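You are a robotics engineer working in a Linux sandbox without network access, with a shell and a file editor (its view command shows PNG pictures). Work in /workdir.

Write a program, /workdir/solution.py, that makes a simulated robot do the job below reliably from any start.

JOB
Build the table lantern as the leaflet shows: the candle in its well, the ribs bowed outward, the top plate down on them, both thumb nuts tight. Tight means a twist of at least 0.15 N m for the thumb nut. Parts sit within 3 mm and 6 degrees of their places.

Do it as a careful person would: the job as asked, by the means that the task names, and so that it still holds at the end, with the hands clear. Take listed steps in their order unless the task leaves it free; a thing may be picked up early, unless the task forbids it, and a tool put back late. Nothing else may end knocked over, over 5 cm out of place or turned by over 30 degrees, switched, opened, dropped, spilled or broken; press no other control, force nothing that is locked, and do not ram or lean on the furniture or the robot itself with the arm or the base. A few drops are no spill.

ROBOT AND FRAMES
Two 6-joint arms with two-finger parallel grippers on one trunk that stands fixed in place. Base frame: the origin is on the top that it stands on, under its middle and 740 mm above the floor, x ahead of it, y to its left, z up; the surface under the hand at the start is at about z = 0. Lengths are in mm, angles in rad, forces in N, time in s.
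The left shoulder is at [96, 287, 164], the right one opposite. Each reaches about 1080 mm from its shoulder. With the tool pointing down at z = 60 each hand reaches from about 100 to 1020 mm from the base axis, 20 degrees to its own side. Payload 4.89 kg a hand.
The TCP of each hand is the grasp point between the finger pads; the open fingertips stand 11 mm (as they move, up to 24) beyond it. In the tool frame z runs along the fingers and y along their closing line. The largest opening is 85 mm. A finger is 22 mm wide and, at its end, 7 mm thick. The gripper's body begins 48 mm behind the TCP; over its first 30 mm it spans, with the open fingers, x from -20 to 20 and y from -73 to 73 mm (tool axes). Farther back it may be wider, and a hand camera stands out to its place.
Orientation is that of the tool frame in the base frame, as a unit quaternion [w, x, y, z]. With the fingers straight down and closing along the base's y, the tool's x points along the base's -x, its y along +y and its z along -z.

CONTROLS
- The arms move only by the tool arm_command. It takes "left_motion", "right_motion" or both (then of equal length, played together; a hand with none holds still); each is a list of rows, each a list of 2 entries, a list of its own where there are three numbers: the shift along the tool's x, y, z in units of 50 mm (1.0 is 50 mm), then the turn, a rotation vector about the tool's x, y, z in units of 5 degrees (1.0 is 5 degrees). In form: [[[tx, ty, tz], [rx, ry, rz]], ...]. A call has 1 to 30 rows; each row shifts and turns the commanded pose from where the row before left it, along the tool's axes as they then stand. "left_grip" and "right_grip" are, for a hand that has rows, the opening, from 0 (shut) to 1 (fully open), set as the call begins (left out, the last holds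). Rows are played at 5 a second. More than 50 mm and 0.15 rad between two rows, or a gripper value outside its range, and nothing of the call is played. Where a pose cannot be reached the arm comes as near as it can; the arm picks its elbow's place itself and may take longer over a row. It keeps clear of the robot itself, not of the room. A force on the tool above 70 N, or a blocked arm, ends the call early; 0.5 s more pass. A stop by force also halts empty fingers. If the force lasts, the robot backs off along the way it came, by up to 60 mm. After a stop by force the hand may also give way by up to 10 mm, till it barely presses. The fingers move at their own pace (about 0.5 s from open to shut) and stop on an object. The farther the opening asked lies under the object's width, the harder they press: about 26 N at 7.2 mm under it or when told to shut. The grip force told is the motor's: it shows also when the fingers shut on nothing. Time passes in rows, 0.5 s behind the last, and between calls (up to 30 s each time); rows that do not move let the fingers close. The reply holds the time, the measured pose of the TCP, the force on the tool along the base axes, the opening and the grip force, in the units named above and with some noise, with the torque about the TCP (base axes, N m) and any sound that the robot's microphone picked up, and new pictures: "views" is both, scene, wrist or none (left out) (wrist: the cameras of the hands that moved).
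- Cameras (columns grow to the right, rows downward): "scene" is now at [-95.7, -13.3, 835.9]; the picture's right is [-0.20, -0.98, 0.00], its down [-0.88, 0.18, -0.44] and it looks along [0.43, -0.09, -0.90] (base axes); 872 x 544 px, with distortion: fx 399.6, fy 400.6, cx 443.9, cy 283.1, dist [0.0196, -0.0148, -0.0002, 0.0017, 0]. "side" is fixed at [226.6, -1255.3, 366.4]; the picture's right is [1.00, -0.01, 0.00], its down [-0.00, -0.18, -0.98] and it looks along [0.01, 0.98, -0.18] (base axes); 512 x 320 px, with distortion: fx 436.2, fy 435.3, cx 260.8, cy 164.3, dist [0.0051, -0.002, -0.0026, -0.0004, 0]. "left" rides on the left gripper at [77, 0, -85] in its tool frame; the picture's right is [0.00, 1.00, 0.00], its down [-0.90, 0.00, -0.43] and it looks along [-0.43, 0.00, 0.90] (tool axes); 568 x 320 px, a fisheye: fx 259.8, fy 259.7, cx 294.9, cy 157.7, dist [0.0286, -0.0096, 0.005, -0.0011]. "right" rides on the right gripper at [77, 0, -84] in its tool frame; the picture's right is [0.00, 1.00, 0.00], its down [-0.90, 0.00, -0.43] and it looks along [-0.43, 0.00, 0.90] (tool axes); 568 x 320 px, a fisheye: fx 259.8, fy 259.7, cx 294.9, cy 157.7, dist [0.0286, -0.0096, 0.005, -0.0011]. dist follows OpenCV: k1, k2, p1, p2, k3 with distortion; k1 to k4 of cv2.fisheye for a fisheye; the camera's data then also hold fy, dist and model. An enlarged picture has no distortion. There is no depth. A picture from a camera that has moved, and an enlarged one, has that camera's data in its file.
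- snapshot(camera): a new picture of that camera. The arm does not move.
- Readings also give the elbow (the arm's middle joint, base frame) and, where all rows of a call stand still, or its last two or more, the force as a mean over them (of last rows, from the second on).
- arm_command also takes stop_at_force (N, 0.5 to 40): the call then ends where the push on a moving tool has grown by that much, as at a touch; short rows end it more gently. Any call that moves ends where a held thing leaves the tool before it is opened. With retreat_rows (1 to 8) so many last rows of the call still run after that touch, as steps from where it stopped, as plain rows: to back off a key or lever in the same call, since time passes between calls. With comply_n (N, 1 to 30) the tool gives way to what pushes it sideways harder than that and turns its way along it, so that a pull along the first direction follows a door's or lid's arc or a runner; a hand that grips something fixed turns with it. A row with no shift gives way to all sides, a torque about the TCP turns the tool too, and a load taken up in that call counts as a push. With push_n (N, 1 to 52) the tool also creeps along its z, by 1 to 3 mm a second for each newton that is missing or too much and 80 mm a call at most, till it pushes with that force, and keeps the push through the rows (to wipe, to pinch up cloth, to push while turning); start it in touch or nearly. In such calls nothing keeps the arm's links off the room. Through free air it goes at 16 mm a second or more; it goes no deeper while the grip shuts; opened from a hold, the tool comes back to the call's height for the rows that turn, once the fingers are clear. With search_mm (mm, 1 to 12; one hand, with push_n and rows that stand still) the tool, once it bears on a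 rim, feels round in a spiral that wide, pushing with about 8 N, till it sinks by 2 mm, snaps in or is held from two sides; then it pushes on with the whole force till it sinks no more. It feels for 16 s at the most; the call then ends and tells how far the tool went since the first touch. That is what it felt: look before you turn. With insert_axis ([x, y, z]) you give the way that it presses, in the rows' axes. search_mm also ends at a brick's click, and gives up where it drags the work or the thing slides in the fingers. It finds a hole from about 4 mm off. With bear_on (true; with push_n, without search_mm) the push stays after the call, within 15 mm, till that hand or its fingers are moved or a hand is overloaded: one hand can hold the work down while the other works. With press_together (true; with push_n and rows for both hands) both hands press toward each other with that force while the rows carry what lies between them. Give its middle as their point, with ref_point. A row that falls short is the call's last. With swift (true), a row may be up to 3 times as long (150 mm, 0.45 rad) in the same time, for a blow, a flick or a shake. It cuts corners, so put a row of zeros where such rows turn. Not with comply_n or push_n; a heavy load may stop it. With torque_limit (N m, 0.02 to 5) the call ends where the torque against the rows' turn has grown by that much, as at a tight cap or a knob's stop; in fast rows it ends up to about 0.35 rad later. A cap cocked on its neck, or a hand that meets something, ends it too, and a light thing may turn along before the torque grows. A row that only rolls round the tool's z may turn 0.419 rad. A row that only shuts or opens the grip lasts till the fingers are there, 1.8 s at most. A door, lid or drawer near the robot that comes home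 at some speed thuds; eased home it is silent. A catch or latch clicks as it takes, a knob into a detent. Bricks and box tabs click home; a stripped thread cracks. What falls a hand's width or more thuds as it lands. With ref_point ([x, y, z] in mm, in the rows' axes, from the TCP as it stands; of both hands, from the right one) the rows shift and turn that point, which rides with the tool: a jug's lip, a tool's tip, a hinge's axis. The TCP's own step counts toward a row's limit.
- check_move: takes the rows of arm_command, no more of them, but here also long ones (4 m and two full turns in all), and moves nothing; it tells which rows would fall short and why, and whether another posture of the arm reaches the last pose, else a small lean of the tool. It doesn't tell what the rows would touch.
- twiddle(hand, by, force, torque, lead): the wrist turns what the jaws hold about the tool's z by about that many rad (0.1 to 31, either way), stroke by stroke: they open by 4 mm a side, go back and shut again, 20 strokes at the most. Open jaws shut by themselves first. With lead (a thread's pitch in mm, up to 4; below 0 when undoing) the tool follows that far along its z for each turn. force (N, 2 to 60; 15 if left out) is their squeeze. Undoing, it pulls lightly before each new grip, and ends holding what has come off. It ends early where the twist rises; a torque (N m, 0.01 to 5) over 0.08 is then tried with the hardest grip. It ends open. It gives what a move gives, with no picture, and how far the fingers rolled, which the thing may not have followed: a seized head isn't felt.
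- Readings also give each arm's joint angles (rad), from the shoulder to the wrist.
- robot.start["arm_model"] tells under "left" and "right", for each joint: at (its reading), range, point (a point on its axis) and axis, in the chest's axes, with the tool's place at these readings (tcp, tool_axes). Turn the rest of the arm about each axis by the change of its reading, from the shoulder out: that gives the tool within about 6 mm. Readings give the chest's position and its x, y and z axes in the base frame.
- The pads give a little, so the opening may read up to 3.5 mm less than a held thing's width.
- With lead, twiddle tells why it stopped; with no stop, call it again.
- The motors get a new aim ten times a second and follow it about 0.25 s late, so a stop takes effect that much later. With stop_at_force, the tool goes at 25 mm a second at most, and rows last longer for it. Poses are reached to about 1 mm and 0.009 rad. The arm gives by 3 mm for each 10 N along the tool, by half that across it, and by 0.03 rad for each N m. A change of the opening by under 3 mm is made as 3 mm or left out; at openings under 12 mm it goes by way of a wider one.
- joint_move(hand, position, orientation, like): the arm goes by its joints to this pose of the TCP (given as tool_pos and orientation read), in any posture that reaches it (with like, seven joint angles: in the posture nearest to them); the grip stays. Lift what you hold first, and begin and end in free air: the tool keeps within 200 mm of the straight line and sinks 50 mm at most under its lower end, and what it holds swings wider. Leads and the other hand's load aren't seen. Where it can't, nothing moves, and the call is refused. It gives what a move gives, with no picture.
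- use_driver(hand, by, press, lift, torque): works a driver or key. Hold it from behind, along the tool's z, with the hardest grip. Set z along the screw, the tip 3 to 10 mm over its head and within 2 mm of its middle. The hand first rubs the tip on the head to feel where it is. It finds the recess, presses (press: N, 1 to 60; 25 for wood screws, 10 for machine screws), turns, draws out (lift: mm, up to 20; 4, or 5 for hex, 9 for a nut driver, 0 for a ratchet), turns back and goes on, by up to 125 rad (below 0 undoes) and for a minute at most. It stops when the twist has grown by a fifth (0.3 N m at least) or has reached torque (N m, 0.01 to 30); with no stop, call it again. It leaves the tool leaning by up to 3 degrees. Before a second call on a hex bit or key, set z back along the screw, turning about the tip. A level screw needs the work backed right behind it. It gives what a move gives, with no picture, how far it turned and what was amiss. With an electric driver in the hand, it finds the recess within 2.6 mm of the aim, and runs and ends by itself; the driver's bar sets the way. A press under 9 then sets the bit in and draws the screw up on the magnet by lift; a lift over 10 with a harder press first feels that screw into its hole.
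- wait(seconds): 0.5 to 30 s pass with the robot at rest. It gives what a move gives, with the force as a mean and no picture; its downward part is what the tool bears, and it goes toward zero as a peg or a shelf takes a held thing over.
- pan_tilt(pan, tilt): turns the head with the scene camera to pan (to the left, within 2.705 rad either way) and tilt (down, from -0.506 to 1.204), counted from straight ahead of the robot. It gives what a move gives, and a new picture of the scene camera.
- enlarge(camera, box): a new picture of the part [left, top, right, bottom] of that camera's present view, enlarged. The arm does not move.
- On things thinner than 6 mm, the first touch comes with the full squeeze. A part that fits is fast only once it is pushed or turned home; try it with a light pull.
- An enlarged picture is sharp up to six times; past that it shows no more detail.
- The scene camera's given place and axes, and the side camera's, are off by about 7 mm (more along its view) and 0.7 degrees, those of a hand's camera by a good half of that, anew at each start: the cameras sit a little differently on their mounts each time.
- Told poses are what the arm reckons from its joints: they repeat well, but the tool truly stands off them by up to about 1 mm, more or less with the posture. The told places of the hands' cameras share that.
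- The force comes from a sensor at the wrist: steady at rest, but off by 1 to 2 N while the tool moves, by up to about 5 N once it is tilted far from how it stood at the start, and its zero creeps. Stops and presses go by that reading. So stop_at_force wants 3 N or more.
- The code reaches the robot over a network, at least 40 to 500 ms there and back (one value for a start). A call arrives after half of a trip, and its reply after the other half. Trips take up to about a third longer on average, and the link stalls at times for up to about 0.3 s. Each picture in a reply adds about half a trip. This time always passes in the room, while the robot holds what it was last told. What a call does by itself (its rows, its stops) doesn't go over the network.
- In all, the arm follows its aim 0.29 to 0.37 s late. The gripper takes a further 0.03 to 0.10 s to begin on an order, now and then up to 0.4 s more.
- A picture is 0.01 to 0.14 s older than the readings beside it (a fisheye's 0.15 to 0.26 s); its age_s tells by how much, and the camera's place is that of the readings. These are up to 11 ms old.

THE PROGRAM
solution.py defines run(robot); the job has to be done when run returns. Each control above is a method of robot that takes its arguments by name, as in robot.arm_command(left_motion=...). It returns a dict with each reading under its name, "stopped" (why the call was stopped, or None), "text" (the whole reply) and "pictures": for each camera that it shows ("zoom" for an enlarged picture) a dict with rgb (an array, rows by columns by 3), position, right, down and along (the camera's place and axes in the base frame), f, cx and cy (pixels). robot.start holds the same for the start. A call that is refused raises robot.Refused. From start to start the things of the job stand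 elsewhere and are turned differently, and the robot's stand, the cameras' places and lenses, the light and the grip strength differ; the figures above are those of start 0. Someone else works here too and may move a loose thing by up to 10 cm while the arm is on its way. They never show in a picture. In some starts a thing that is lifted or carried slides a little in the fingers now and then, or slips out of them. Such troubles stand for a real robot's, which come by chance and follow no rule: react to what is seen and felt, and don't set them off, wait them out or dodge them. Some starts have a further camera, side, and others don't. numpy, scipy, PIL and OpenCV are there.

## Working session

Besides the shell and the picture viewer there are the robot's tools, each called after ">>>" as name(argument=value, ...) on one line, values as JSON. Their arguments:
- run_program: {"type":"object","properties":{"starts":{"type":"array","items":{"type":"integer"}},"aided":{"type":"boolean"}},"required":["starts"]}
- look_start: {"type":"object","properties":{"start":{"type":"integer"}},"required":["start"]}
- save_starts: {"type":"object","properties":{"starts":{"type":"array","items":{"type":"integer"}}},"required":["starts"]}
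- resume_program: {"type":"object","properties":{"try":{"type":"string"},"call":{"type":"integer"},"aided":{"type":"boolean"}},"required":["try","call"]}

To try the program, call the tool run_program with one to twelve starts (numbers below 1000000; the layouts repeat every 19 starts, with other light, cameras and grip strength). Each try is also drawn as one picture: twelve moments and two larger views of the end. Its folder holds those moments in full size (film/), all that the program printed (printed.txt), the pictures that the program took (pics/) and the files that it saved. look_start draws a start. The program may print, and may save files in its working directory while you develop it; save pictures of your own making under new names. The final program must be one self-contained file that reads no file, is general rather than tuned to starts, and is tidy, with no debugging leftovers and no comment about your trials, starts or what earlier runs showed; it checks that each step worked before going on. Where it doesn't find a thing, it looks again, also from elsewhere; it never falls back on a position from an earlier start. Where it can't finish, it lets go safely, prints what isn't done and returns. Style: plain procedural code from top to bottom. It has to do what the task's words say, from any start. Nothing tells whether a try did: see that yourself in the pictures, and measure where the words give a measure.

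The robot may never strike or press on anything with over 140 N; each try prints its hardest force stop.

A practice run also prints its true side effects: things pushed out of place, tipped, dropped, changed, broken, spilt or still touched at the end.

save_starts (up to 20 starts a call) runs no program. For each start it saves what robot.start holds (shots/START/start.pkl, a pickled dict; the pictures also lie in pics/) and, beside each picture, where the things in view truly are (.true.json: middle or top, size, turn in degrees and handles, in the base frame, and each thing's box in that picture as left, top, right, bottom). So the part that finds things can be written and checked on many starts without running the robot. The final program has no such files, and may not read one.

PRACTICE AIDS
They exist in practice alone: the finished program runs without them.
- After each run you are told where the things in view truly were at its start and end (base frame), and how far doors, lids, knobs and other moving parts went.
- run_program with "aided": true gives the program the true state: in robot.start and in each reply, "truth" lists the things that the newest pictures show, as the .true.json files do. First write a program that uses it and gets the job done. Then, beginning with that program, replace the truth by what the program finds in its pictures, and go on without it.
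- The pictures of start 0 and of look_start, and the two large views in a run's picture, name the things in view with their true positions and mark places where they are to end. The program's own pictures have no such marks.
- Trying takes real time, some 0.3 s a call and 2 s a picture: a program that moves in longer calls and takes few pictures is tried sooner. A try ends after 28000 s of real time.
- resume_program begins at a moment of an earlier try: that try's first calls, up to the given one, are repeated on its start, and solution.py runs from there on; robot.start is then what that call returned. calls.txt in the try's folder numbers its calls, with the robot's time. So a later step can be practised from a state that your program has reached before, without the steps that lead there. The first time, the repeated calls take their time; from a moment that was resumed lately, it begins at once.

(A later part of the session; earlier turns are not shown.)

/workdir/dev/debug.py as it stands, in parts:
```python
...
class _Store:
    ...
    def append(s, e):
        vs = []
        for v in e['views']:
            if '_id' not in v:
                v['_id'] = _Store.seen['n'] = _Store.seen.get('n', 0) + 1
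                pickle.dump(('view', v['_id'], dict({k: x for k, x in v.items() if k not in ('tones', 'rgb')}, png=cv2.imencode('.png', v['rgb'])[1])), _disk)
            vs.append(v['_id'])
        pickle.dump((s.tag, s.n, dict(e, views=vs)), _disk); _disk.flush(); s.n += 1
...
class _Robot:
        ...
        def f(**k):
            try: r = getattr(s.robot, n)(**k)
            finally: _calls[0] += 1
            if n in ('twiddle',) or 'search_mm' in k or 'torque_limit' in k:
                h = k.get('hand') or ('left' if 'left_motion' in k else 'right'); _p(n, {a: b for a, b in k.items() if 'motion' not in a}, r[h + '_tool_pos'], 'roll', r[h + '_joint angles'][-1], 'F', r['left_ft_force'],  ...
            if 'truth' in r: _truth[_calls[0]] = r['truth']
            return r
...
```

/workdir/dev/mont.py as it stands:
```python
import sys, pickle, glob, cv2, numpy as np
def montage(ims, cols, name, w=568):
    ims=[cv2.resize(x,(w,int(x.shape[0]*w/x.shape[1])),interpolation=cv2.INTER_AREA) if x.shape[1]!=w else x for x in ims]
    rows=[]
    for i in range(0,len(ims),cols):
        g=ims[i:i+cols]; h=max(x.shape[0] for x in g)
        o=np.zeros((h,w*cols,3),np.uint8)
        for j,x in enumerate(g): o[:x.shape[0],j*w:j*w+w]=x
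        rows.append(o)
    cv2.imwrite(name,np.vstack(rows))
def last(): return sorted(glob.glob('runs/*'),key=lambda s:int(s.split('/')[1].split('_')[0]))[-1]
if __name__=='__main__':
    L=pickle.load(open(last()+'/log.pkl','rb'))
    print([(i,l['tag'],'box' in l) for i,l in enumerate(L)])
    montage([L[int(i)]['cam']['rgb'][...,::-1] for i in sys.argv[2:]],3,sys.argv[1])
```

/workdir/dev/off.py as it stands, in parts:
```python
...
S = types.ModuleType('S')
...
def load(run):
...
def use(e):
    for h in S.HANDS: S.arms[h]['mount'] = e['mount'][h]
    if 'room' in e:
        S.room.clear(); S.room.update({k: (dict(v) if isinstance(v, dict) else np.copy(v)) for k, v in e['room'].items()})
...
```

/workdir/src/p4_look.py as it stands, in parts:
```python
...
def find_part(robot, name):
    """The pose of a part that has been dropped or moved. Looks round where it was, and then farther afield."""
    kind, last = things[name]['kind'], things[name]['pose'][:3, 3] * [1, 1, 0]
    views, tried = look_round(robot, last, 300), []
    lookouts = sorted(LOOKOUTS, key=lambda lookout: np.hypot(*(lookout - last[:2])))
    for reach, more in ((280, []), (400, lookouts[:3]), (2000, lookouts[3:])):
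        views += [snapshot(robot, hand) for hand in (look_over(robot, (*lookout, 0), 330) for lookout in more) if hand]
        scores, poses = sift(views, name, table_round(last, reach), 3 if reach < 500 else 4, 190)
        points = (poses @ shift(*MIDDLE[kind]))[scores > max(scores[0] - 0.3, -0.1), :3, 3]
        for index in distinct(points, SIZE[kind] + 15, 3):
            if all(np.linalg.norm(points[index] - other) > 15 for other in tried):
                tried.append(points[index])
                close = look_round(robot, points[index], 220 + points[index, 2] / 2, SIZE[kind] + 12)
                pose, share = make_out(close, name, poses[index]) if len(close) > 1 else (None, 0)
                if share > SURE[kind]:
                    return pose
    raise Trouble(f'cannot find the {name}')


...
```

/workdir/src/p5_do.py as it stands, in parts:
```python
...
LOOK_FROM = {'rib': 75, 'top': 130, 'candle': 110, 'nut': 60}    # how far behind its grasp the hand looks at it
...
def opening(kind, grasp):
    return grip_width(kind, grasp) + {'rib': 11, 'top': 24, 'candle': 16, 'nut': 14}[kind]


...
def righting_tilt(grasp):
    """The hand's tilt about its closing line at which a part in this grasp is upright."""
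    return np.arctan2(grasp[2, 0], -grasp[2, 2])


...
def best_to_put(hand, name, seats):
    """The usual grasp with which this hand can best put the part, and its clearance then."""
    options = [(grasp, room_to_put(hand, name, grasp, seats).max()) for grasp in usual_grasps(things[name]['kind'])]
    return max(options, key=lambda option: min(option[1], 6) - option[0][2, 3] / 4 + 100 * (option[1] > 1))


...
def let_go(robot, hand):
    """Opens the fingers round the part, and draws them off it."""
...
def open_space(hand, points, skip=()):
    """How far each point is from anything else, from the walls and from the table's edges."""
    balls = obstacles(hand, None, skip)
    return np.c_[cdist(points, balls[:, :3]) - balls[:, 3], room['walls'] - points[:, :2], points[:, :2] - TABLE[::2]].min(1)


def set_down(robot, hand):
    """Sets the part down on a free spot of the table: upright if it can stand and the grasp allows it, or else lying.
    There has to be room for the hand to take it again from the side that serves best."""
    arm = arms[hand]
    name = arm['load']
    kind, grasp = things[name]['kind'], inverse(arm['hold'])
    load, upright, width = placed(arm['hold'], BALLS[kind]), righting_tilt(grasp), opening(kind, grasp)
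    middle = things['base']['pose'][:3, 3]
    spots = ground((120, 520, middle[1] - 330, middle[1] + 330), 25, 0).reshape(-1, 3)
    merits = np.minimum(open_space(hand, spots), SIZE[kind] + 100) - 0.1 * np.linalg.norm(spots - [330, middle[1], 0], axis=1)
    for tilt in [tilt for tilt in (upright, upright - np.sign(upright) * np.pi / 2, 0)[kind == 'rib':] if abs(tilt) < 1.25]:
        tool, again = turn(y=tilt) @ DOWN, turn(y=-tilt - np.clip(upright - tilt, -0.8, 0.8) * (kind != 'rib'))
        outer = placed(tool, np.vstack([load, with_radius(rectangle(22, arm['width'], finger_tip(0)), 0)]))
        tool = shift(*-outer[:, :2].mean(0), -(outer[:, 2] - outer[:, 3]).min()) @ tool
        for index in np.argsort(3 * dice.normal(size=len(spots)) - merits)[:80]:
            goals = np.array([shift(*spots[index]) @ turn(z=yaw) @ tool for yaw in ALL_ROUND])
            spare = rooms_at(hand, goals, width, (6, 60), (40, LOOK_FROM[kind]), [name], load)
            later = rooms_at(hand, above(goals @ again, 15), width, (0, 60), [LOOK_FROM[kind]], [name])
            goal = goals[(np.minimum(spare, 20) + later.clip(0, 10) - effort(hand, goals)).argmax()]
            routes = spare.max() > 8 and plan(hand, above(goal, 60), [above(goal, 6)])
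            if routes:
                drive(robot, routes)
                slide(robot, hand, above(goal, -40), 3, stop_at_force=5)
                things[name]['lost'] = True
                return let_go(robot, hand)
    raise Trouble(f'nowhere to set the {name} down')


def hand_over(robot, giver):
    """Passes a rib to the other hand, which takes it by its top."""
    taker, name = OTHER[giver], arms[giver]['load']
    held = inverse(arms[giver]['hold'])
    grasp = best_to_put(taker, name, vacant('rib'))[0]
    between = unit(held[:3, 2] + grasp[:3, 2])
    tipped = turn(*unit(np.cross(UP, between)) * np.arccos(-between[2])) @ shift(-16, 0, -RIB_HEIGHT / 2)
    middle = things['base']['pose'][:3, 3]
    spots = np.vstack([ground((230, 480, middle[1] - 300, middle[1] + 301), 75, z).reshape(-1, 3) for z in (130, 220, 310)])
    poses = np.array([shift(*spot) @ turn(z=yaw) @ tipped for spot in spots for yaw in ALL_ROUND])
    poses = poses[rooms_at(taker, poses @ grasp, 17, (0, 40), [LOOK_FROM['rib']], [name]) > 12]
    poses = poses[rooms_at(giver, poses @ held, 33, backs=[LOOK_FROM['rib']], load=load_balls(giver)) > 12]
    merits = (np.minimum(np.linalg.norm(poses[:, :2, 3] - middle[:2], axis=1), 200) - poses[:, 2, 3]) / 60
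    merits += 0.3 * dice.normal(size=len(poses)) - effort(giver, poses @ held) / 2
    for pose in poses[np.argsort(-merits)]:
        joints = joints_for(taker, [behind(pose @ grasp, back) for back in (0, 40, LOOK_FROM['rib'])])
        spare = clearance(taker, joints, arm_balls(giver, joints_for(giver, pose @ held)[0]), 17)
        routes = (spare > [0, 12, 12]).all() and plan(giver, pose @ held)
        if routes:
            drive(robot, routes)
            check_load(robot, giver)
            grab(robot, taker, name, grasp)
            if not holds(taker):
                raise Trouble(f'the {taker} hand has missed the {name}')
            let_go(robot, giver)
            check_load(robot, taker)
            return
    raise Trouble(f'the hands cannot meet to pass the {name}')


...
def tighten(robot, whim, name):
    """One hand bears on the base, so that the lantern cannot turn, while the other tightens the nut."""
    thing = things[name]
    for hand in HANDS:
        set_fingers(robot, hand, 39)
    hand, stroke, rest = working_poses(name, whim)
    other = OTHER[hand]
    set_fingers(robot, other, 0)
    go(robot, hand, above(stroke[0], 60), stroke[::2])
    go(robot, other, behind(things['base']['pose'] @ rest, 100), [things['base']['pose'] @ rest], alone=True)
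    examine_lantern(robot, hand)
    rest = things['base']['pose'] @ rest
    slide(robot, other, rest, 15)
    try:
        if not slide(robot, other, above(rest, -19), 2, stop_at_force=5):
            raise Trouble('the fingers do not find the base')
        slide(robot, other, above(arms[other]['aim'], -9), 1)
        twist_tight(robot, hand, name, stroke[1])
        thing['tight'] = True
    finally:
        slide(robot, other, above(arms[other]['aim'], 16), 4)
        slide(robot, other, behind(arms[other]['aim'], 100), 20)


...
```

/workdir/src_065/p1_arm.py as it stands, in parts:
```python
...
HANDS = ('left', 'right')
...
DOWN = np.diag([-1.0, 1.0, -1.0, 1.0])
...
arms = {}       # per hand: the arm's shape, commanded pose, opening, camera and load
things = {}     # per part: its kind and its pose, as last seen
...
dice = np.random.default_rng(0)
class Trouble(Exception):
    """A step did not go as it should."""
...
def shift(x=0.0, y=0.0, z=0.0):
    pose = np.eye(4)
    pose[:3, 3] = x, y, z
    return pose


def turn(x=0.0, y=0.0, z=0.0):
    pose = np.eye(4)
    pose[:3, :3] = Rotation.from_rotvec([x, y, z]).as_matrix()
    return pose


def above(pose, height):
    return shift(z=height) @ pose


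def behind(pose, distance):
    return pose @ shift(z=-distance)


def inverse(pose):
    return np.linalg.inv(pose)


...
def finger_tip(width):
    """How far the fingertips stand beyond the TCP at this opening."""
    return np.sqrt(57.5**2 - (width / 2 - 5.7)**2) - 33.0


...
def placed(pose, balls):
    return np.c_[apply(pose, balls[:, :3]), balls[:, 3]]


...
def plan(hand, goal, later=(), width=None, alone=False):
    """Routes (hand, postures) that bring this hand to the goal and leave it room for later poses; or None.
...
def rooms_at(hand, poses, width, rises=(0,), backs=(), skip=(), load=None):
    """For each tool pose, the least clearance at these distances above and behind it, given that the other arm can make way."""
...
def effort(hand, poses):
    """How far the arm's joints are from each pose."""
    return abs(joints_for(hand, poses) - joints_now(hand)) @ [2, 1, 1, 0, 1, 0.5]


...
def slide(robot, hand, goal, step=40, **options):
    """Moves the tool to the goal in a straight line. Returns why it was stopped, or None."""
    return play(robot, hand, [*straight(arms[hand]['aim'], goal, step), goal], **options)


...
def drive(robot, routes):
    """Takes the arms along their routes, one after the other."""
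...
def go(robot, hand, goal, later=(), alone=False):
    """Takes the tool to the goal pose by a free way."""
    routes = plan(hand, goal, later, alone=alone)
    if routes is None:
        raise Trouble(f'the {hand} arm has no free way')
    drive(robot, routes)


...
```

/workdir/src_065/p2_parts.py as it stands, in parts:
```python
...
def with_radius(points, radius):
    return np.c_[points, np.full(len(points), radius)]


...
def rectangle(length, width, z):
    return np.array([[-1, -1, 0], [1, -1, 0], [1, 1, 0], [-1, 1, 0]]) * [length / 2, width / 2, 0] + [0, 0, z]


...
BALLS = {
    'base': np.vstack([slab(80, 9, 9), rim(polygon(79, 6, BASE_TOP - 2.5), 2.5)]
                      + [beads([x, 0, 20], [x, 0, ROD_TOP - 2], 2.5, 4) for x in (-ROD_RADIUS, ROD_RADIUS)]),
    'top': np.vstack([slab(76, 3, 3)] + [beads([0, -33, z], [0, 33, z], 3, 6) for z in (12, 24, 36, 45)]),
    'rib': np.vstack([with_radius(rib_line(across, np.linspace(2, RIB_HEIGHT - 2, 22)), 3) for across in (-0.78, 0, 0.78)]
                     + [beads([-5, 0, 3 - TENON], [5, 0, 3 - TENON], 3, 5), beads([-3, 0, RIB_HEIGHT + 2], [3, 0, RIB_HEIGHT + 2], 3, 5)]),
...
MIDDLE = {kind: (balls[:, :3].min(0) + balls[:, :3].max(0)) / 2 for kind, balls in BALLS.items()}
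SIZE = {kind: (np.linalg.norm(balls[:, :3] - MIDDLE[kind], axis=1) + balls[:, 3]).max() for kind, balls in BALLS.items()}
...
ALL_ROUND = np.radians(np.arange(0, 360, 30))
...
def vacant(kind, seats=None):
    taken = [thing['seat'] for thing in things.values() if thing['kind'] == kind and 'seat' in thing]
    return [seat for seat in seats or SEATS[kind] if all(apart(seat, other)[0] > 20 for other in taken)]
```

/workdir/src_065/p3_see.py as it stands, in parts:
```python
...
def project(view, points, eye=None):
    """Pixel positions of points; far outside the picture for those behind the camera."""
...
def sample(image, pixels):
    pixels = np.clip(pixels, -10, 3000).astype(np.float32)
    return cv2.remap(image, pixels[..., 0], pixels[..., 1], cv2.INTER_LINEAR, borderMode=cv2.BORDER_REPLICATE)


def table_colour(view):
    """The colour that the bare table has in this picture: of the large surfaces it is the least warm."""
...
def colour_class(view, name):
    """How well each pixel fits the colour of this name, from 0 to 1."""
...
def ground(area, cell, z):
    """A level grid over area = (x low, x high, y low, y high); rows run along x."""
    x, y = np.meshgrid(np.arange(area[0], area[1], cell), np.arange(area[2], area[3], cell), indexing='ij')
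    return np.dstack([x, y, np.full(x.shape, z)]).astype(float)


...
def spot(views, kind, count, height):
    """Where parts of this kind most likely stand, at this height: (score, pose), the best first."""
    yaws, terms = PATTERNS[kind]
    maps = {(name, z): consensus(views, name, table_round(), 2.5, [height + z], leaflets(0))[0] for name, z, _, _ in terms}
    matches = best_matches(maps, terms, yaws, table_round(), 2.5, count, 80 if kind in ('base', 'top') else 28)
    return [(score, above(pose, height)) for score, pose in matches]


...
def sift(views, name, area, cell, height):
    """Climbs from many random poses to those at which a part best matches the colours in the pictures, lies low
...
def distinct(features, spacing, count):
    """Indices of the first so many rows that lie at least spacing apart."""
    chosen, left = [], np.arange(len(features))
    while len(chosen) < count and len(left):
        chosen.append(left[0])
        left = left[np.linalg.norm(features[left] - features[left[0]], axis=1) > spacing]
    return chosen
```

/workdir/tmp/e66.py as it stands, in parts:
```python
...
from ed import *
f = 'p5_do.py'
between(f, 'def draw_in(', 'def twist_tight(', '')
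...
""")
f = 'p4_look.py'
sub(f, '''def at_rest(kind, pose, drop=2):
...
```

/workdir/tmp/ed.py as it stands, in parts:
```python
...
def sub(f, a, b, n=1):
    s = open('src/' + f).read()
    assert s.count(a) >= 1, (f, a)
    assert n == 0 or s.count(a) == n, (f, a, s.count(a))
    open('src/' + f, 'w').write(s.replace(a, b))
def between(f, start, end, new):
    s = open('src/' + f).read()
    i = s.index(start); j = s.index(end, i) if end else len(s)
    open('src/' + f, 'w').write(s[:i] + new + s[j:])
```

View /workdir/tmp/v.png

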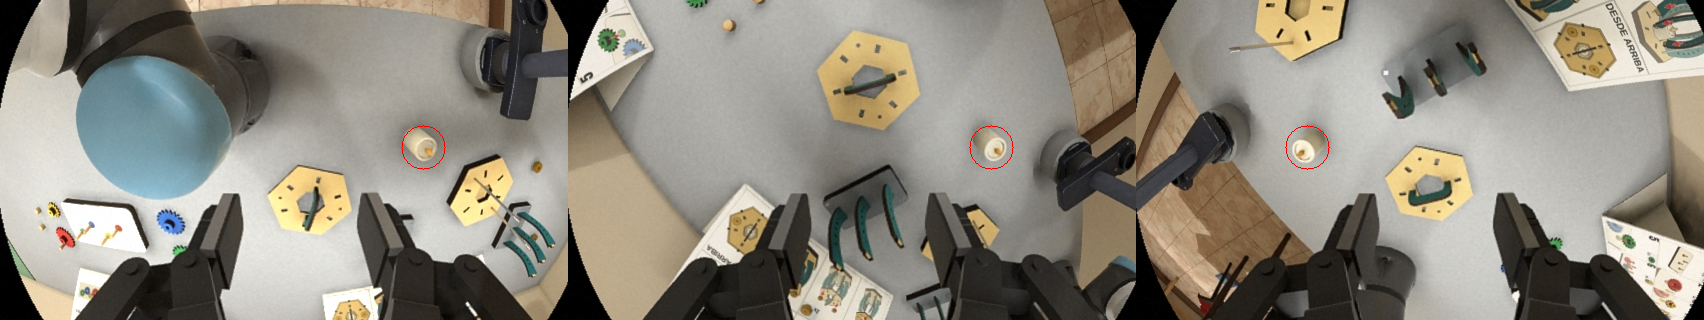

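```bash
cd /workdir; cat src/p3_see.py
```

```text
# ---------------------------------------------------------------- pictures

def camera_pose(picture):
    pose = shift(*picture['position'])
    pose[:3, :3] = Rotation.from_matrix(np.c_[picture['right'], picture['down'], picture['along']]).as_matrix()
    return pose


def present_view(hand):
    """The hand camera as it stands now, without a picture."""
    tool = tool_pose(hand)
    bodies = [arm_balls(side, joints_now(side)) for side in HANDS]
    bodies = np.vstack(bodies + [room['fixed']['mast']])
    bodies = bodies[np.linalg.norm(bodies[:, :3] - (tool @ arms[hand]['mount'])[:3, 3], axis=1) > bodies[:, 3] + 150]
    return dict(arms[hand]['lens'], hand=hand, tool=tool, width=arms[hand]['width'], bodies=bodies)


def as_view(picture, hand):
    """A hand camera's picture. Its axes tell the tool's orientation more finely than the readings do."""
    view = dict(present_view(hand), model=None, fy=picture['f'])
    view.update(picture)
    view['tool'][:3, :3] = camera_pose(picture)[:3, :3] @ arms[hand]['told mount'][:3, :3].T
    return view


def snapshot(robot, hand):
    return as_view(robot.snapshot(camera=hand)['pictures'][hand], hand)


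def close_up(robot, hand, points):
    """An enlarged picture of these points, or None if they are out of sight."""
    view = present_view(hand)
    pixels = project(view, points)
    pixels = pixels[in_picture(view, pixels)]
    if len(pixels) < len(points) / 4:
        return None
    middle = (pixels.min(0) + pixels.max(0)) / 2
    half = max(np.ptp(pixels, axis=0).max() / 2 + 14, 40)
    box = np.clip([middle - half, middle + half], 0, view['rgb'].shape[1::-1]).astype(int)
    return as_view(robot.enlarge(camera=hand, box=box.ravel().tolist())['pictures']['zoom'], hand)


def eye_of(view):
    return view['tool'] @ arms[view['hand']]['mount']


def project(view, points, eye=None):
    """Pixel positions of points; far outside the picture for those behind the camera."""
    local = apply(inverse(eye_of(view) if eye is None else eye), points)
    flat = local[..., :2] / np.maximum(local[..., 2:], 1e-3)
    if view.get('model') == 'fisheye':
        radius = np.linalg.norm(flat, axis=-1, keepdims=True) + 1e-9
        angle = np.arctan(radius)
        flat = flat / radius * angle * np.polyval([*view['dist'][::-1], 1], angle**2)
        flat[angle[..., 0] > 1.03] = 1e3
    return flat * [view['f'], view.get('fy', view['f'])] + [view['cx'], view['cy']]


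def in_picture(view, pixels, margin=2):
    return ((pixels > margin) & (pixels < np.array(view['rgb'].shape[1::-1]) - 1 - margin)).all(-1)


def hidden(view, points, balls, margin, own_boxes=14):
    """Which points lie behind the balls, or behind the first so many of the hand's own boxes."""
    eye = eye_of(view)[:3, 3]
    length = np.linalg.norm(points - eye, axis=1)
    along = unit(points - eye) @ (balls[:, :3] - eye).T
    miss = ((balls[:, :3] - eye)**2).sum(1) - along**2
    covered = ((miss < (balls[:, 3] + margin)**2) & (along > 0) & (along < length[:, None] - balls[:, 3])).any(1)
    local = inverse(view['tool'])
    origin = apply(local, eye)
    way = apply(local, points) - origin + 1e-9
    boxes = hand_boxes(view['width'])[:own_boxes] + [[-margin] * 3, [margin] * 3]
    crossings = (boxes[:, :, None] - origin) / way
    enter, leave = crossings.min(1).max(2), crossings.max(1).min(2)
    return covered | ((enter < leave) & (enter < 1) & (leave > 0)).any(0)


def sample(image, pixels):
    pixels = np.clip(pixels, -10, 3000).astype(np.float32)
    return cv2.remap(image, pixels[..., 0], pixels[..., 1], cv2.INTER_LINEAR, borderMode=cv2.BORDER_REPLICATE)


def table_colour(view):
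    """The colour that the bare table has in this picture: of the large surfaces it is the least warm."""
    grid = ground((40, 560, -560, 560), 10, 0).reshape(-1, 3)
    pixels = project(view, grid)
    colours = sample(view['rgb'], pixels[None])[0].astype(np.float32)
    colours = colours[in_picture(view, pixels) & (colours.min(1) > 60) & (np.ptp(colours, axis=1) < 0.3 * colours.max(1))]
    if len(colours) < 20:
        return np.full(3, 140, np.float32)
    order = np.argsort(colours[:, 0] / colours[:, 2])
    return np.median(colours[order[len(order) // 8:len(order) * 5 // 8]], axis=0)


def ramp(values, low, high):
    return np.clip((values - low) / (high - low), 0, 1)


def colour_class(view, name):
    """How well each pixel fits the colour of this name, from 0 to 1."""
    if 'tones' not in view:
        rgb = cv2.GaussianBlur(view['rgb'].astype(np.float32), (0, 0), 0.6) / table_colour(view)
        red, green, blue = rgb.transpose(2, 0, 1)
        view['tones'] = (rgb.max(2), (red - blue) / (red + blue + 0.05), (green - red) / (green + red + 0.05))
    light, warm, teal = view['tones']
    return {
        'table': lambda: cv2.erode(ramp(abs(warm), 0.07, 0.04) * ramp(light, 0.3, 0.4) * ramp(light, 1.35, 1.2)
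                                   * ramp(cv2.morphologyEx(light, cv2.MORPH_GRADIENT, np.ones((3, 3))), 0.14, 0.08), np.ones((5, 5))),
        'wood': lambda: ramp(warm, 0.12, 0.2) * ramp(light, 0.6, 0.85),
        'brass': lambda: np.maximum(ramp(warm, 0.3, 0.45) * ramp(light, 0.2, 0.35),   # or its glare, when seen square on
                                    ramp(np.maximum(light, view['rgb'][..., 1] / 150), 1.5, 1.65) * ramp(teal, -0.05, -0.03)),
        'wax': lambda: ramp(warm, 0.05, 0.09) * ramp(warm, 0.32, 0.24) * ramp(light, 0.6, 0.9),
        'teal': lambda: ramp(teal, 0.08, 0.2),
        'rib': lambda: np.maximum(ramp(teal, 0.08, 0.2), ramp(light, 0.55, 0.38)),
    }[name]()


def in_sight(view, points):
    return in_picture(view, project(view, points)) & ~hidden(view, points, view['bodies'], 2)


def share_of(views, name, points):
    """How much of a colour the views show at these points; 1 if none of them is in sight."""
    values = np.concatenate([sample(colour_class(view, name), project(view, points[None]))[0, in_sight(view, points)] for view in views])
    return values.mean() if len(values) else 1.0


def ground(area, cell, z):
    """A level grid over area = (x low, x high, y low, y high); rows run along x."""
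    x, y = np.meshgrid(np.arange(area[0], area[1], cell), np.arange(area[2], area[3], cell), indexing='ij')
    return np.dstack([x, y, np.full(x.shape, z)]).astype(float)


def clear_of(view, balls):
    """A picture that is 0 where the balls show, and 1 elsewhere."""
    mask = np.ones(view['rgb'].shape[:2], np.float32)
    radii = 1.1 * view['f'] * balls[:, 3] / np.linalg.norm(balls[:, :3] - eye_of(view)[:3, 3], axis=1)
    for (column, row), radius in zip(project(view, balls[:, :3]).clip(-9999, 9999), radii):
        cv2.circle(mask, (round(column), round(row)), round(radius + 1), 0, -1)
    return mask


def leaflets(lowest):
    """The leaflets from this height up, as ample balls: their drawings must not be taken for parts."""
    balls = np.vstack([NO_BALLS] + [sheet for key, sheet in room['fixed'].items() if key.startswith('leaflet')])
    return balls[balls[:, 2] > lowest] + [0, 0, 0, 8]


def from_above(views, name, area, cell, levels, balls=NO_BALLS):
    """Each view's colour class laid on the levels, and the weight that it deserves there: none where the balls show."""
    index = ((ground(area, cell, 0)[..., 1::-1] - [area[2], area[0]]) / 12).astype(np.float32)
    for view in views:
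        image, layers = np.dstack([colour_class(view, name), clear_of(view, balls)]), []
        for z in levels:
            coarse = ground(np.add(area, [0, 12, 0, 12]), 12, z)
            pixels = project(view, coarse)
            shown = in_picture(view, pixels)
            shown[shown] = ~hidden(view, coarse[shown], view['bodies'], 3)
            steep = np.maximum(unit(eye_of(view)[:3, 3] - coarse)[..., 2], 0)
            fine = sample(np.dstack([pixels, shown, steep**3]).astype(np.float32), index)
            layers.append(sample(image, fine[..., :2]))
            layers[-1][..., 1] *= (fine[..., 2] > 0.9) * fine[..., 3]
        yield np.moveaxis(layers, -1, 0)


def consensus(views, name, area, cell, levels, balls, doubt=0.0):
    """From -1 (all views say no) over 0 (unseen) to 1 (all views say yes). The doubt counts as a view that says no."""
    votes, total = -doubt, doubt + 0.01
    for values, weights in from_above(views, name, area, cell, levels, balls):
        votes, total = votes + (2 * values - 1) * weights, total + weights
    return votes / total


# ---------------------------------------------------------------- measuring a part by its edges

def nudge(six):
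    return shift(*six[:3]) @ turn(*six[3:])


def find_edges(view, eye, edges, pose, balls, reach):
    """Searches across the edges that should show. Returns their points (in the part's frame), the pixels where
    they were found, the direction across each, pixels per mm there, and whether the find is a clear one."""
    towards = unit(apply(inverse(pose), eye[:3, 3]) - edges[:, :3])
    edges = edges[((edges[:, 6:9] * towards).sum(1) > 0.03) & ((edges[:, 9:12] * towards).sum(1) <= 0.03)]
    points = apply(pose, edges[:, :3])
    shown = in_picture(view, project(view, points, eye), 4) & ~hidden(view, points, balls, 0.7, own_boxes=8)
    edges, points = edges[shown], points[shown]
    if len(edges) == 0:
        return None
    pixels = project(view, points, eye)
    along = unit(project(view, points + 0.1 * edges[:, 3:6] @ pose[:3, :3].T, eye) - pixels)
    outward = along[:, ::-1] * [-1, 1]
    scale = view['f'] / np.linalg.norm(points - eye[:3, 3], axis=1)
    span = max(2.5, reach * np.median(scale))
    steps = np.arange(-span - 0.5, span + 1, 0.5)
    line = pixels[:, None] + steps[:, None] * outward[:, None]
    image = cv2.GaussianBlur(view['rgb'].astype(np.float32), (0, 0), 0.7 + 0.15 * np.median(scale))
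    fall = -2 * np.gradient(np.mean([sample(image, line + k * along[:, None]) for k in (-2, 0, 2)], axis=0), axis=1)
    colour = edges[:, None, 12:]
    strength = np.where(colour.any(2), (fall * colour).sum(2), 0.6 * np.linalg.norm(fall, axis=2))
    peaks = (strength[:, 1:-1] >= strength[:, :-2]) & (strength[:, 1:-1] > strength[:, 2:])
    best = (peaks * np.sqrt(strength[:, 1:-1].clip(0)) * np.exp(-0.5 * (steps[1:-1] / span)**2)).argmax(1)
    before, at, after = (strength[np.arange(len(edges)), best + k] for k in range(3))
    offset = steps[best + 1] + 0.25 * np.clip((after - before) / (2 * at - before - after + 1e-6), -1, 1)
    clear = peaks[np.arange(len(edges)), best] & (at > 1.5)
    return edges[:, :3], pixels + offset[:, None] * outward, outward, scale, clear


def fit_edges(views, kind, guess, slack, reach, balls=NO_BALLS, pivot=np.eye(4), mount_slack=None):
    """The pose near the guess at which the part's edges lie on those in the pictures, the share of its edges that do,
    and how far the camera's mount is off. The slacks say how far each may shift and turn, the part about the pivot."""
    slack = np.r_[slack, np.zeros(6) if mount_slack is None else mount_slack]
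    free = np.flatnonzero(slack)
    change = np.zeros(12)

    def moved(change):
        return guess @ pivot @ nudge(change[:6]) @ inverse(pivot)

    def misses(change):
        pose, mount = moved(change), nudge(change[6:])
        return np.concatenate([((project(view, apply(pose, points), eye_of(view) @ mount) - pixels) * outward).sum(1) / scale
                               for view, (points, pixels, outward, scale, _) in finds])

    for window in (reach, reach, reach * 0.6, reach * 0.35, 0.9, 0.6):
        own = placed(moved(change), BALLS.get(kind, balls[:0])) - [0, 0, 0, 1.2]
        finds = [(view, find_edges(view, eye_of(view) @ nudge(change[6:]), EDGES[kind], moved(change), np.vstack([balls, own]), window))
                 for view in views]
        finds = [(view, found) for view, found in finds if found is not None]
        if not finds:
            return guess, 0.0, np.eye(4)
        clear = np.concatenate([found[4] for _, found in finds])
        miss = misses(change)
        slopes = np.array([(misses(change + 1e-3 * slack[k] * np.eye(12)[k]) - miss) * 1e3 for k in free]).T
        step = np.zeros(len(free))
        for tolerance in window * np.array([1, 0.6, 0.4, 0.3, 0.2, 0.2]):
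            weights = clear / (1 + ((miss + slopes @ step) / tolerance)**2)**2 / (0.3 + 0.2 * window)**2
            weighted = slopes.T * weights
            step = -np.linalg.solve(weighted @ slopes + np.eye(len(free)), weighted @ miss + change[free] / slack[free])
        change[free] += step * slack[free]
    scales = np.concatenate([found[3] for _, found in finds])
    share = (clear & (abs(misses(change)) < np.maximum(0.3, 0.6 / scales))).sum() / max(len(clear), 40)
    return moved(change), share, nudge(change[6:])


# ---------------------------------------------------------------- finding parts on the table

TABLE = (-40, 800, -660, 800)


def patch(inside, size, cell=2.0):
    """The points of a square of this half size for which inside(x, y) holds."""
    points = ground((-size, size + 1, -size, size + 1), cell, 0).reshape(-1, 3)
    return points[inside(points[:, 0], points[:, 1])]


def hexagon_radius(x, y):
    return np.max([abs(x * np.cos(a) + y * np.sin(a)) for a in np.radians([30, 90, 150])], axis=0) / np.cos(np.pi / 6)


def ring(low, high, radius=np.hypot):
    return patch(lambda x, y: (radius(x, y) >= low) & (radius(x, y) <= high), high)


def rib_slice(z, low, high):
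    (hollow, _, _), (bowed, _, _) = rib_line(np.array([-1, 1]), np.array([z, z]))
    return patch(lambda x, y: (np.maximum(abs(y), 2 + np.maximum(hollow - x, x - bowed)) >= low)
                 & (np.maximum(abs(y), 2 + np.maximum(hollow - x, x - bowed)) <= high), 50, 1.0)


# Per kind: the turns to try, and terms of colour class, level, points and weight.
PATTERNS = {
    'base': (np.radians(np.arange(0, 60, 5)), [('wood', 18, ring(60, 80, hexagon_radius), 0.4), ('wood', 18, ring(0, 40), 0.2),
                                               ('wood', 18, ring(84, 96, hexagon_radius), -0.4)]),
    'top': (np.radians(np.arange(0, 60, 5)), [('wood', 6, ring(56, 74, hexagon_radius), 0.4), ('wood', 6, ring(0, 18), -0.2),
                                              ('wood', 6, ring(78, 90, hexagon_radius), -0.4)]),
    'nut': ([0], [('brass', 12, ring(4, 11), 0.5), ('brass', 12, ring(19, 26), -0.3), ('brass', 12, ring(15, 19), -0.2)]),
    'candle': ([0], [('wax', 47, ring(8, 18), 0.4), ('wax', 47, ring(24, 40), -0.45), ('wood', 55, ring(0, 3), 0.15)]),
    'rib': (np.radians(np.arange(0, 360, 10)),
            [term for z in (60, 90, 116) for term in (('rib', z, rib_slice(z, 0, 2), 0.13), ('rib', z, rib_slice(z, 8, 16), -0.13),
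                                                       ('teal', z, rib_slice(z, 0, 2), 0.05))]),
}


def best_matches(maps, terms, yaws, area, cell, count, spacing):
    """The best places and turns for a pattern, as (score, pose), at least spacing apart."""
    scores = []
    for yaw in yaws:
        score = 0
        for name, z, points, weight in terms:
            cells = np.round(apply(turn(z=yaw), points)[:, :2] / cell).astype(int)
            size = abs(cells).max()
            kernel = np.zeros((2 * size + 1, 2 * size + 1), np.float32)
            np.add.at(kernel, tuple((cells + size).T), weight / len(cells))
            score = score + cv2.filter2D(maps[name, z], -1, kernel, borderType=cv2.BORDER_CONSTANT)
        scores.append(score)
    best, turns = np.max(scores, axis=0), np.argmax(scores, axis=0)
    grid = ground(area, cell, 0)
    matches = []
    for _ in range(count):
        where = np.unravel_index(best.argmax(), best.shape)
        matches.append((best[where], shift(*grid[where]) @ turn(z=yaws[turns[where]])))
        best[np.linalg.norm(grid - grid[where], axis=2) < spacing] = -1
    return matches


def table_round(point=(0, 0), reach=2000):
    """The area of the table within this reach of a point."""
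    return (max(point[0] - reach, TABLE[0]), min(point[0] + reach, room['walls'][0]),
            max(point[1] - reach, TABLE[2]), min(point[1] + reach, room['walls'][1]))


def spot(views, kind, count, height):
    """Where parts of this kind most likely stand, at this height: (score, pose), the best first."""
    yaws, terms = PATTERNS[kind]
    maps = {(name, z): consensus(views, name, table_round(), 2.5, [height + z], leaflets(0))[0] for name, z, _, _ in terms}
    matches = best_matches(maps, terms, yaws, table_round(), 2.5, count, 80 if kind in ('base', 'top') else 28)
    return [(score, above(pose, height)) for score, pose in matches]


def map_room(views):
    """Takes the walls to stand where the bare table ends, and finds the leaflets that lean in front of them."""
    room['fixed'] = {key: balls for key, balls in room['fixed'].items() if not key.startswith('leaflet')}
    maps, weights = np.hstack(list(from_above(views, 'table', TABLE, 4, [0])))
    bare = (maps * (weights > 0.05)).max(0).astype(np.float32)
    grid = ground(TABLE, 4, 0)
    for axis in (0, 1):
        beyond = np.moveaxis(grid, axis, 0)[:, 0, axis] > room['walls'][axis]
        room['walls'][axis] += 4 * np.cumprod((bare > 0.5).sum(1 - axis)[beyond] > 35).sum()
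    terms = [('table', 0, patch(lambda x, y: (x > 0) & (x < 90) & (abs(y) < 214), 214, 4), -0.5),
             ('table', 0, patch(lambda x, y: (x < 0) & (x > -25) & (abs(y) < 214), 214, 4), 0.35),
             ('table', 0, patch(lambda x, y: (x > 0) & (x < 30) & (abs(y) > 214), 240, 4), 0.15)]
    seen = (weights.max(0) > 0.05) & (grid[..., :2] < room['walls'] - 10).all(2)
    matches = best_matches({('table', 0): (2 * bare - 1) * seen}, terms, np.radians(np.arange(-30, 31, 2)), TABLE, 4, 7, 300)
    sheet = np.vstack([beads([18, y, 8], [160, y, 256], 14, 20) for y in np.linspace(-202, 202, 22)])
    sides = [beads([x, y, 8], [160, y, 256], 14, 20) for y in (-202, 202) for x in (80, 140, 200)]
    for index, (score, pose) in enumerate(matches):
        at_wall = pose[0, 3] > max(room['walls'][0] - 360, matches[0][1][0, 3] - 100)
        if at_wall and score > (0.38 if share_of(views, 'table', apply(pose, sheet[:, :3])) < 0.17 else 0.65):
            room['fixed'][f'leaflet {index}'] = placed(pose, np.vstack([sheet, *sides]))


# ---------------------------------------------------------------- finding a part however it lies

def rib_points(across, aside):
    return np.vstack([rib_line(side * across, np.linspace(3 + 4 * side, RIB_HEIGHT - 4 + 3 * side, 14).clip(2)) + [0, side * aside, 0] for side in (-1, 1)])


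# Per kind: terms of colour class, points of the part that have it (or points round it that do not), and weight.
TRAITS = {
    'rib': [('rib', rib_points(0.8, 0), 0.65), ('teal', rib_points(0.8, 0), 0.3), ('wood', rectangle(9, 2, 3 - TENON), 0.05),
            ('rib', rib_points(1.35, 0), -0.2), ('rib', rib_points(0, 8), -0.2)],
    'candle': [('wax', np.vstack([polygon(17, 10, z) for z in (2, 24, 46)]), 0.8), ('wood', polygon(1, 3, 58), 0.2),
               ('wax', np.vstack([polygon(25, 10, z) for z in (10, 40)]), -0.4)],
    'nut': [('brass', np.vstack([polygon(11.5, 8, 7), polygon(11.5, 8, 14), polygon(6, 4, 1)]), 1.0), ('brass', polygon(17, 12, 10), -0.5)],
    'top': [('wood', rim(polygon(72, 6, 3), 0, 20)[:, :3], 0.85), ('rib', beads([0, -26, 44], [0, 26, 44], 0, 9)[:, :3], 0.15),
            ('wood', rim(polygon(82, 6, 3), 0, 20)[:, :3], -0.4)],
}


def sift(views, name, area, cell, height):
    """Climbs from many random poses to those at which a part best matches the colours in the pictures, lies low
    and keeps out of other things. Returns the scores and the poses, the best first."""
    kind, levels = things[name]['kind'], np.arange(0, height, 2 * cell)
    grid = np.array([ground(area, cell, z) for z in levels])
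    balls = np.vstack([screens(name)] + [rack for key, rack in room['fixed'].items() if key.startswith('rack')])
    distance, nearest = cKDTree(balls[:, :3]).query(grid, distance_upper_bound=10)
    taken = distance < np.append(balls[:, 3], 0)[nearest]
    ignored = np.vstack([screens(name, 'base', 'top'), leaflets(30)])
    fields = {colour: np.where(taken, -1, consensus(views, colour, area, cell, levels, ignored, 0.35))
              for colour in {colour for colour, _, _ in TRAITS[kind]}}
    body, count = placed(shift(*-MIDDLE[kind]), BALLS[kind][::3]), 2400

    def rate(places, turns):
        """Lifts the poses out of the table, and scores them."""
        lowest = (places[:, 2:] + turns[:, 2] @ body[:, :3].T - body[:, 3]).min(1)
        places[:, 2] -= np.minimum(lowest, 0)
        scores = -np.maximum(lowest, 0)**0.5 / 60
        for colour, points, weight in TRAITS[kind]:
            cells = ((points - MIDDLE[kind]) @ turns.transpose(0, 2, 1) + places[:, None] - grid[0, 0, 0]) / [cell, cell, 2 * cell]
            scores += weight * ndimage.map_coordinates(fields[colour], cells.T[[2, 0, 1]], order=1, cval=-1).mean(0)
        return scores

    odds = np.exp(sum(8 * max(weight, 0) * fields[colour] for colour, _, weight in TRAITS[kind]) - grid[..., 2] / 80).ravel()
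    places = grid.reshape(-1, 3)[dice.choice(len(odds), count, p=odds / odds.sum())]
    turns = Rotation.from_quat(dice.normal(size=(count, 4))).as_matrix()
    for _ in range(7):
        scores = rate(places, turns)
        for step in np.geomspace(1, 0.02, 40):
            steps = step * dice.random((count, 1)) * dice.normal(size=(count, 6))
            tried = places + steps[:, :3] * SIZE[kind] / 2, turns @ Rotation.from_rotvec(steps[:, 3:]).as_matrix()
            new = rate(*tried)
            better = new > scores
            places[better], turns[better], scores[better] = tried[0][better], tried[1][better], new[better]
        order = np.argsort(-scores)
        scores, places, turns = scores[order], places[order], turns[order]
        # The worse half starts again from the best poses, spun about their axis and perhaps turned end for end.
        half, parents = count // 2, dice.choice(distinct(places, SIZE[kind] / 8, 20), count // 2)
        spins = Rotation.from_euler('ZX', np.c_[dice.uniform(0, 7, half), np.pi * dice.integers(2, size=half)])
        places[half:], turns[half:] = places[parents], turns[parents] @ spins.as_matrix()
    poses = np.tile(np.eye(4), (half, 1, 1))
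    poses[:, :3, :3], poses[:, :3, 3] = turns[:half], places[:half] - turns[:half] @ MIDDLE[kind]
    return scores[:half], poses


def distinct(features, spacing, count):
    """Indices of the first so many rows that lie at least spacing apart."""
    chosen, left = [], np.arange(len(features))
    while len(chosen) < count and len(left):
        chosen.append(left[0])
        left = left[np.linalg.norm(features[left] - features[left[0]], axis=1) > spacing]
    return chosen
```

```bash
cd /workdir/dev; cat > t42.py <<'EOF'
from off import *
L = load('066_start191')
e = L['spots'][10]; use(e); S.things.clear(); S.things.update(e['things']); ims = []
for v in e['views']:
    w = S.colour_class(v, 'wax'); light, warm, teal = v['tones']
    def at(P): 
        px = S.project(v, np.array(P, float)[None]); return ' '.join('%.2f/%.2f' % (a, b) for a, b in zip(S.sample(light.astype(np.float32), px)[0], S.sample(warm.astype(np.float32), px)[0]))
    print(S.table_colour(v), 'candle', at([[145, -115.6, z] for z in (5, 20, 35)] + [[155, -115.6, 47], [135, -115.6, 47]]), '| table', at([[145, -60, 0], [145, -170, 0], [200, -115, 0], [100, -115, 0]]), '| top', at([[262 + 55, -285, 6], [262 - 55, -285, 6]]))
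    ims.append((w * 255).astype(np.uint8))
cv2.imwrite('../tmp/v.png', np.hstack(ims))
sc, P = S.sift(e['views'], 'candle', *e['a']); c = (P @ S.shift(*S.MIDDLE['candle']))[:, :3, 3]
print(*['%.2f(%d %d %d t%d)' % (sc[k], *c[k], np.degrees(np.arccos(P[k, 2, 2].clip(-1, 1)))) for k in S.distinct(c, 45, 8)])
EOF
python3 t42.py; cd ..; grep -h "sift#" runs/066_start191/log.txt | cut -c1-150; grep -h "made out" runs/066_start191/log.txt | cut -c1-100
```

```text
[204. 203. 198.] candle 1.10/0.12 1.14/0.11 0.99/0.13 0.93/0.12 0.95/0.13 | table 0.64/0.03 0.80/0.02 0.84/0.01 0.72/0.03 | top 0.81/0.24 1.20/0.28
[162. 160. 155.] candle 1.04/0.11 1.30/0.06 1.44/0.06 1.41/0.05 1.43/0.09 | table 1.05/-0.01 1.09/-0.01 1.10/-0.01 1.00/0.00 | top 1.14/0.29 1.37/0.25
[191. 190. 185.] candle 0.84/0.13 0.89/0.12 1.30/0.06 1.32/0.06 1.00/0.42 | table 0.99/-0.00 1.01/-0.00 1.05/-0.00 1.23/0.12 | top 1.28/0.23 1.26/0.25
0.49(255 -324 26 t93) 0.48(219 -285 24 t97)
  63  120  sift#8 3 0.64(245 383 35 t3)
  69  140  sift#9 3 0.86(246 383 35 t3)
  90  194  sift#10 3 0.49(280 -321 20 t104) 0.48(246 -322 21 t95) 0.47(220 -285 24 t97)
  97  212  sift#11 3 0.17(237 -311 20 t107) 0.13(278 -331 24 t89)
 103  228  sift#12 3 0.08(232 -315 19 t103) 0.05(259 -323 30 t171)
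 109  240  sift#13 6 0.61(268 -323 25 t96)
 122  269  sift#14 12 0.59(277 -321 19 t98) 0.55(251 -240 20 t99) 0.55(220 -296 18 t97)
 129  294  sift#15 3 0.03(280 -238 19 t100) -0.01(300 -262 31 t166)
 138  312   sift#16 3 0.54(142 -115 35 t1)
 144  327   sift#17 3 0.82(144 -115 35 t2)
 407  688  sift#18 3 0.77(171 -139 10 t59)
 413  700  sift#19 3 1.17(169 -138 16 t156)
  69  140  made out#16 candle 0.71 (245.4 384.0 0.0|124.1 t0.0) axis [-0. -0.  1.]
  97  212  made out#19 candle 0.13 (229.4 -302.2 34.2|-51.7 t67.9) axis [ 0.57 -0.73 -0.38]
 103  228  made out#20 candle 0.11 (265.7 -332.4 27.5|164.7 t78.3) axis [-0.94  0.26 -0.2 ]
 129  294  made out#21 candle 0.19 (294.1 -261.2 40.8|128.4 t56.0) axis [-0.51  0.65 -0.56]
 144  327   made out#22 candle 0.81 (143.5 -115.7 0.0|90.2 t0.0) axis [-0.  0.  1.]
 413  700  made out#127 nut 2 0.76 (170.0 -139.3 0.0|39.5 t0.0) axis [-0.  0.  1.]
```

View /workdir/tmp/v.png

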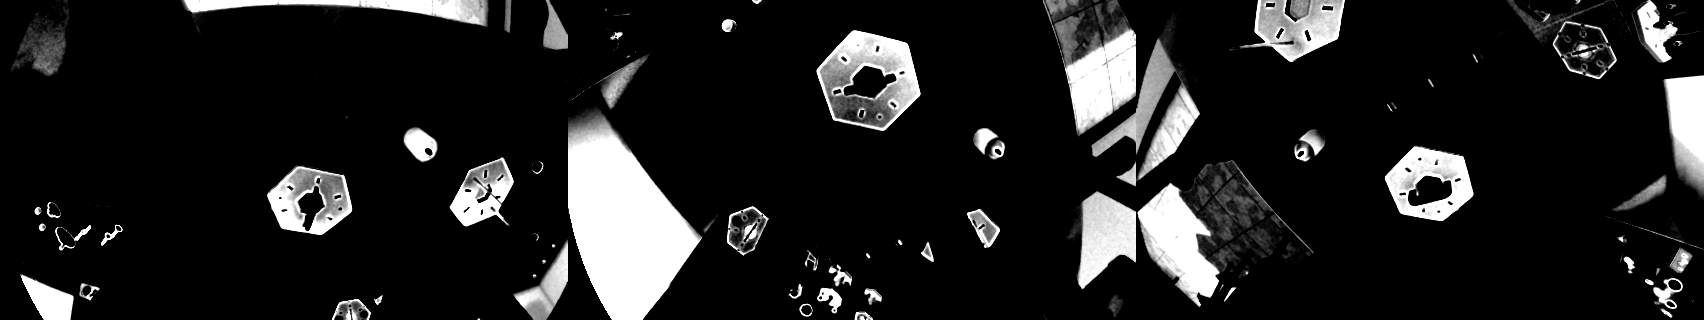

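```bash
cd /workdir; cat > tmp/e67.py <<'EOF'
import sys; sys.path.insert(0, 'tmp')
from ed import *
f = 'p5_do.py'
sub(f, """    go(robot, hand, above(stroke[0], 60), stroke[::2])
    go(robot, other, behind(things['base']['pose'] @ rest, 100), [things['base']['pose'] @ rest], alone=True)
""", """    moves = [(hand, above(stroke[0], 60), stroke[::2]), (other, behind(things['base']['pose'] @ rest, 100), [things['base']['pose'] @ rest])]
    go(robot, *moves[whim % 2])
    go(robot, *moves[1 - whim % 2], alone=True)
""")
between(f, 'def set_down(', 'def hand_over(', '''def ways_to_set_down(hand):
    """The tool's poses with the part resting at the origin, each with the turn that the hand wants for taking it again:
    upright if the part can stand and the grasp allows it, or else lying."""
    arm = arms[hand]
    kind = things[arm['load']]['kind']
    upright = righting_tilt(inverse(arm['hold']))
    outer = np.vstack([placed(arm['hold'], BALLS[kind]), with_radius(rectangle(22, arm['width'], finger_tip(0)), 0)])
    for tilt in (upright, upright - np.sign(upright) * np.pi / 2, 0)[kind == 'rib':]:
        if abs(tilt) < 1.25:
            tool = turn(y=tilt) @ DOWN
            balls = placed(tool, outer)
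            yield (shift(*-balls[:, :2].mean(0), -(balls[:, 2] - balls[:, 3]).min()) @ tool,
                   turn(y=-tilt - np.clip(upright - tilt, -0.8, 0.8) * (kind != 'rib')))


def set_down(robot, hand):
    """Sets the part down on a free spot of the table, if possible where a hand that can put it has room to take it again."""
    arm = arms[hand]
    name = arm['load']
    kind = things[name]['kind']
    load, width = placed(arm['hold'], BALLS[kind]), opening(kind, inverse(arm['hold']))
    takers = [each for each in HANDS if best_to_put(each, name, vacant(kind))[1] > 1] or HANDS
    middle = things['base']['pose'][:3, 3]
    spots = ground((120, 520, middle[1] - 330, middle[1] + 330), 25, 0).reshape(-1, 3)
    merits = np.minimum(open_space(hand, spots), SIZE[kind] + 100) - 0.1 * np.linalg.norm(spots - [330, middle[1], 0], axis=1)
    for needed in (5, -np.inf):
        for tool, again in ways_to_set_down(hand):
            for index in np.argsort(3 * dice.normal(size=len(spots)) - merits)[:100]:
                goals = np.array([shift(*spots[index]) @ turn(z=yaw) @ tool for yaw in ALL_ROUND])
                later = np.max([rooms_at(each, above(goals @ again, 15), width, (0, 60), [LOOK_FROM[kind]], [name]) for each in takers], 0)
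                spare = rooms_at(hand, goals, width, (6, 60), (40, LOOK_FROM[kind]), [name], load) - 1000 * (later < needed)
                goal = goals[(np.minimum(spare, 20) + later.clip(0, 10) - effort(hand, goals)).argmax()]
                routes = spare.max() > 8 and plan(hand, above(goal, 60), [above(goal, 6)])
                if routes:
                    drive(robot, routes)
                    slide(robot, hand, above(goal, -40), 3, stop_at_force=5)
                    things[name]['lost'] = True
                    return let_go(robot, hand)
    raise Trouble(f'nowhere to set the {name} down')


''')
f = 'p4_look.py'
sub(f, "    for reach, more in ((280, []), (400, lookouts[:3]), (2000, lookouts[3:])):", "    for reach, more, least in ((SIZE[kind] + 70, [], 0.3), (280, [], -0.1), (400, lookouts[:3], -0.1), (2000, lookouts[3:], -0.1)):")
sub(f, "max(scores[0] - 0.3, -0.1)", "max(scores[0] - 0.3, least)")
EOF
python3 tmp/e67.py; grep -n "^SIZE\|^MIDDLE" src/p2_parts.py
cd dev; cat > t43.py <<'EOF'
from off import *
import os
old = S.colour_class
def variant(k):
    def cc(view, name):
        if name != 'wax': return old(view, name)
        old(view, 'teal'); light, warm, teal = view['tones']; R = S.ramp
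        if k == 0: return old(view, name)
        bright = R(view['rgb'][..., 0].astype(np.float32), 215, 245) if k >= 2 else R(light, 1.15, 1.3)
        hi = R(warm + 0.05 * bright * (k == 3), 0.32, 0.24)
        return R(warm + 0.025 * bright, 0.05, 0.09) * hi * R(light, 0.6, 0.9)
    return cc
for run in sorted(glob.glob('/workdir/runs/066_*')) + sorted(glob.glob('/workdir/runs/044_*')):
    L = load(os.path.basename(run))
    e = [e for e in L['spots'] if e.get('kind') == 'candle'][-1]; use(e)
    out = []
    for k in range(4):
        S.colour_class = variant(k); m = S.spot(e['views'], 'candle', 2, 0)
        if k == 0: ref = m[0][1][:2, 3]
        out.append('%.2f/%.2f%s' % (m[0][0], m[1][0], '' if np.linalg.norm(m[0][1][:2, 3] - ref) < 8 else '!'))
    print(run[-3:], *out, flush=True)
EOF
python3 t43.py
```

```text
113:MIDDLE = {kind: (balls[:, :3].min(0) + balls[:, :3].max(0)) / 2 for kind, balls in BALLS.items()}
114:SIZE = {kind: (np.linalg.norm(balls[:, :3] - MIDDLE[kind], axis=1) + balls[:, 3]).max() for kind, balls in BALLS.items()}
179 0.62/0.41 0.64/0.41 0.62/0.41 0.62/0.41
180 0.88/0.46 0.90/0.46 0.88/0.46 0.88/0.45
181 0.72/0.56 0.74/0.56 0.72/0.56 0.72/0.56
182 0.78/0.45 0.78/0.45 0.78/0.45 0.78/0.44
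183 0.73/0.38 0.77/0.38 0.76/0.38 0.76/0.38
184 0.77/0.35 0.77/0.35 0.77/0.35 0.77/0.36
185 0.81/0.59 0.83/0.34 0.82/0.54 0.82/0.54
186 0.84/0.50 0.85/0.50 0.85/0.50 0.85/0.50
187 0.81/0.48 0.83/0.48 0.82/0.48 0.82/0.48
189 0.81/0.41 0.86/0.40 0.81/0.41 0.81/0.38
190 0.74/0.34 0.75/0.34 0.74/0.34 0.74/0.34
191 0.76/0.53 0.83/0.53 0.81/0.53 0.81/0.53
131 0.81/0.34 0.83/0.34 0.81/0.34 0.81/0.32
143 0.58/0.53 0.58/0.53 0.58/0.53 0.58/0.53
144 0.75/0.48 0.77/0.48 0.76/0.48 0.76/0.48
145 0.83/0.39 0.84/0.39 0.83/0.39 0.83/0.39
146 0.79/0.39 0.79/0.39 0.79/0.39 0.79/0.37
147 0.79/0.49 0.81/0.34 0.80/0.47 0.80/0.47
150 0.69/0.42 0.69/0.42 0.69/0.42 0.69/0.37
162 0.64/0.59 0.65/0.59 0.65/0.59 0.65/0.59
163 0.73/0.47 0.75/0.47 0.73/0.47 0.73/0.47
164 0.81/0.38 0.82/0.38 0.81/0.38 0.81/0.38
165 0.77/0.36 0.78/0.36 0.77/0.36 0.77/0.36
166 0.77/0.44 0.79/0.35 0.78/0.44 0.78/0.44
```

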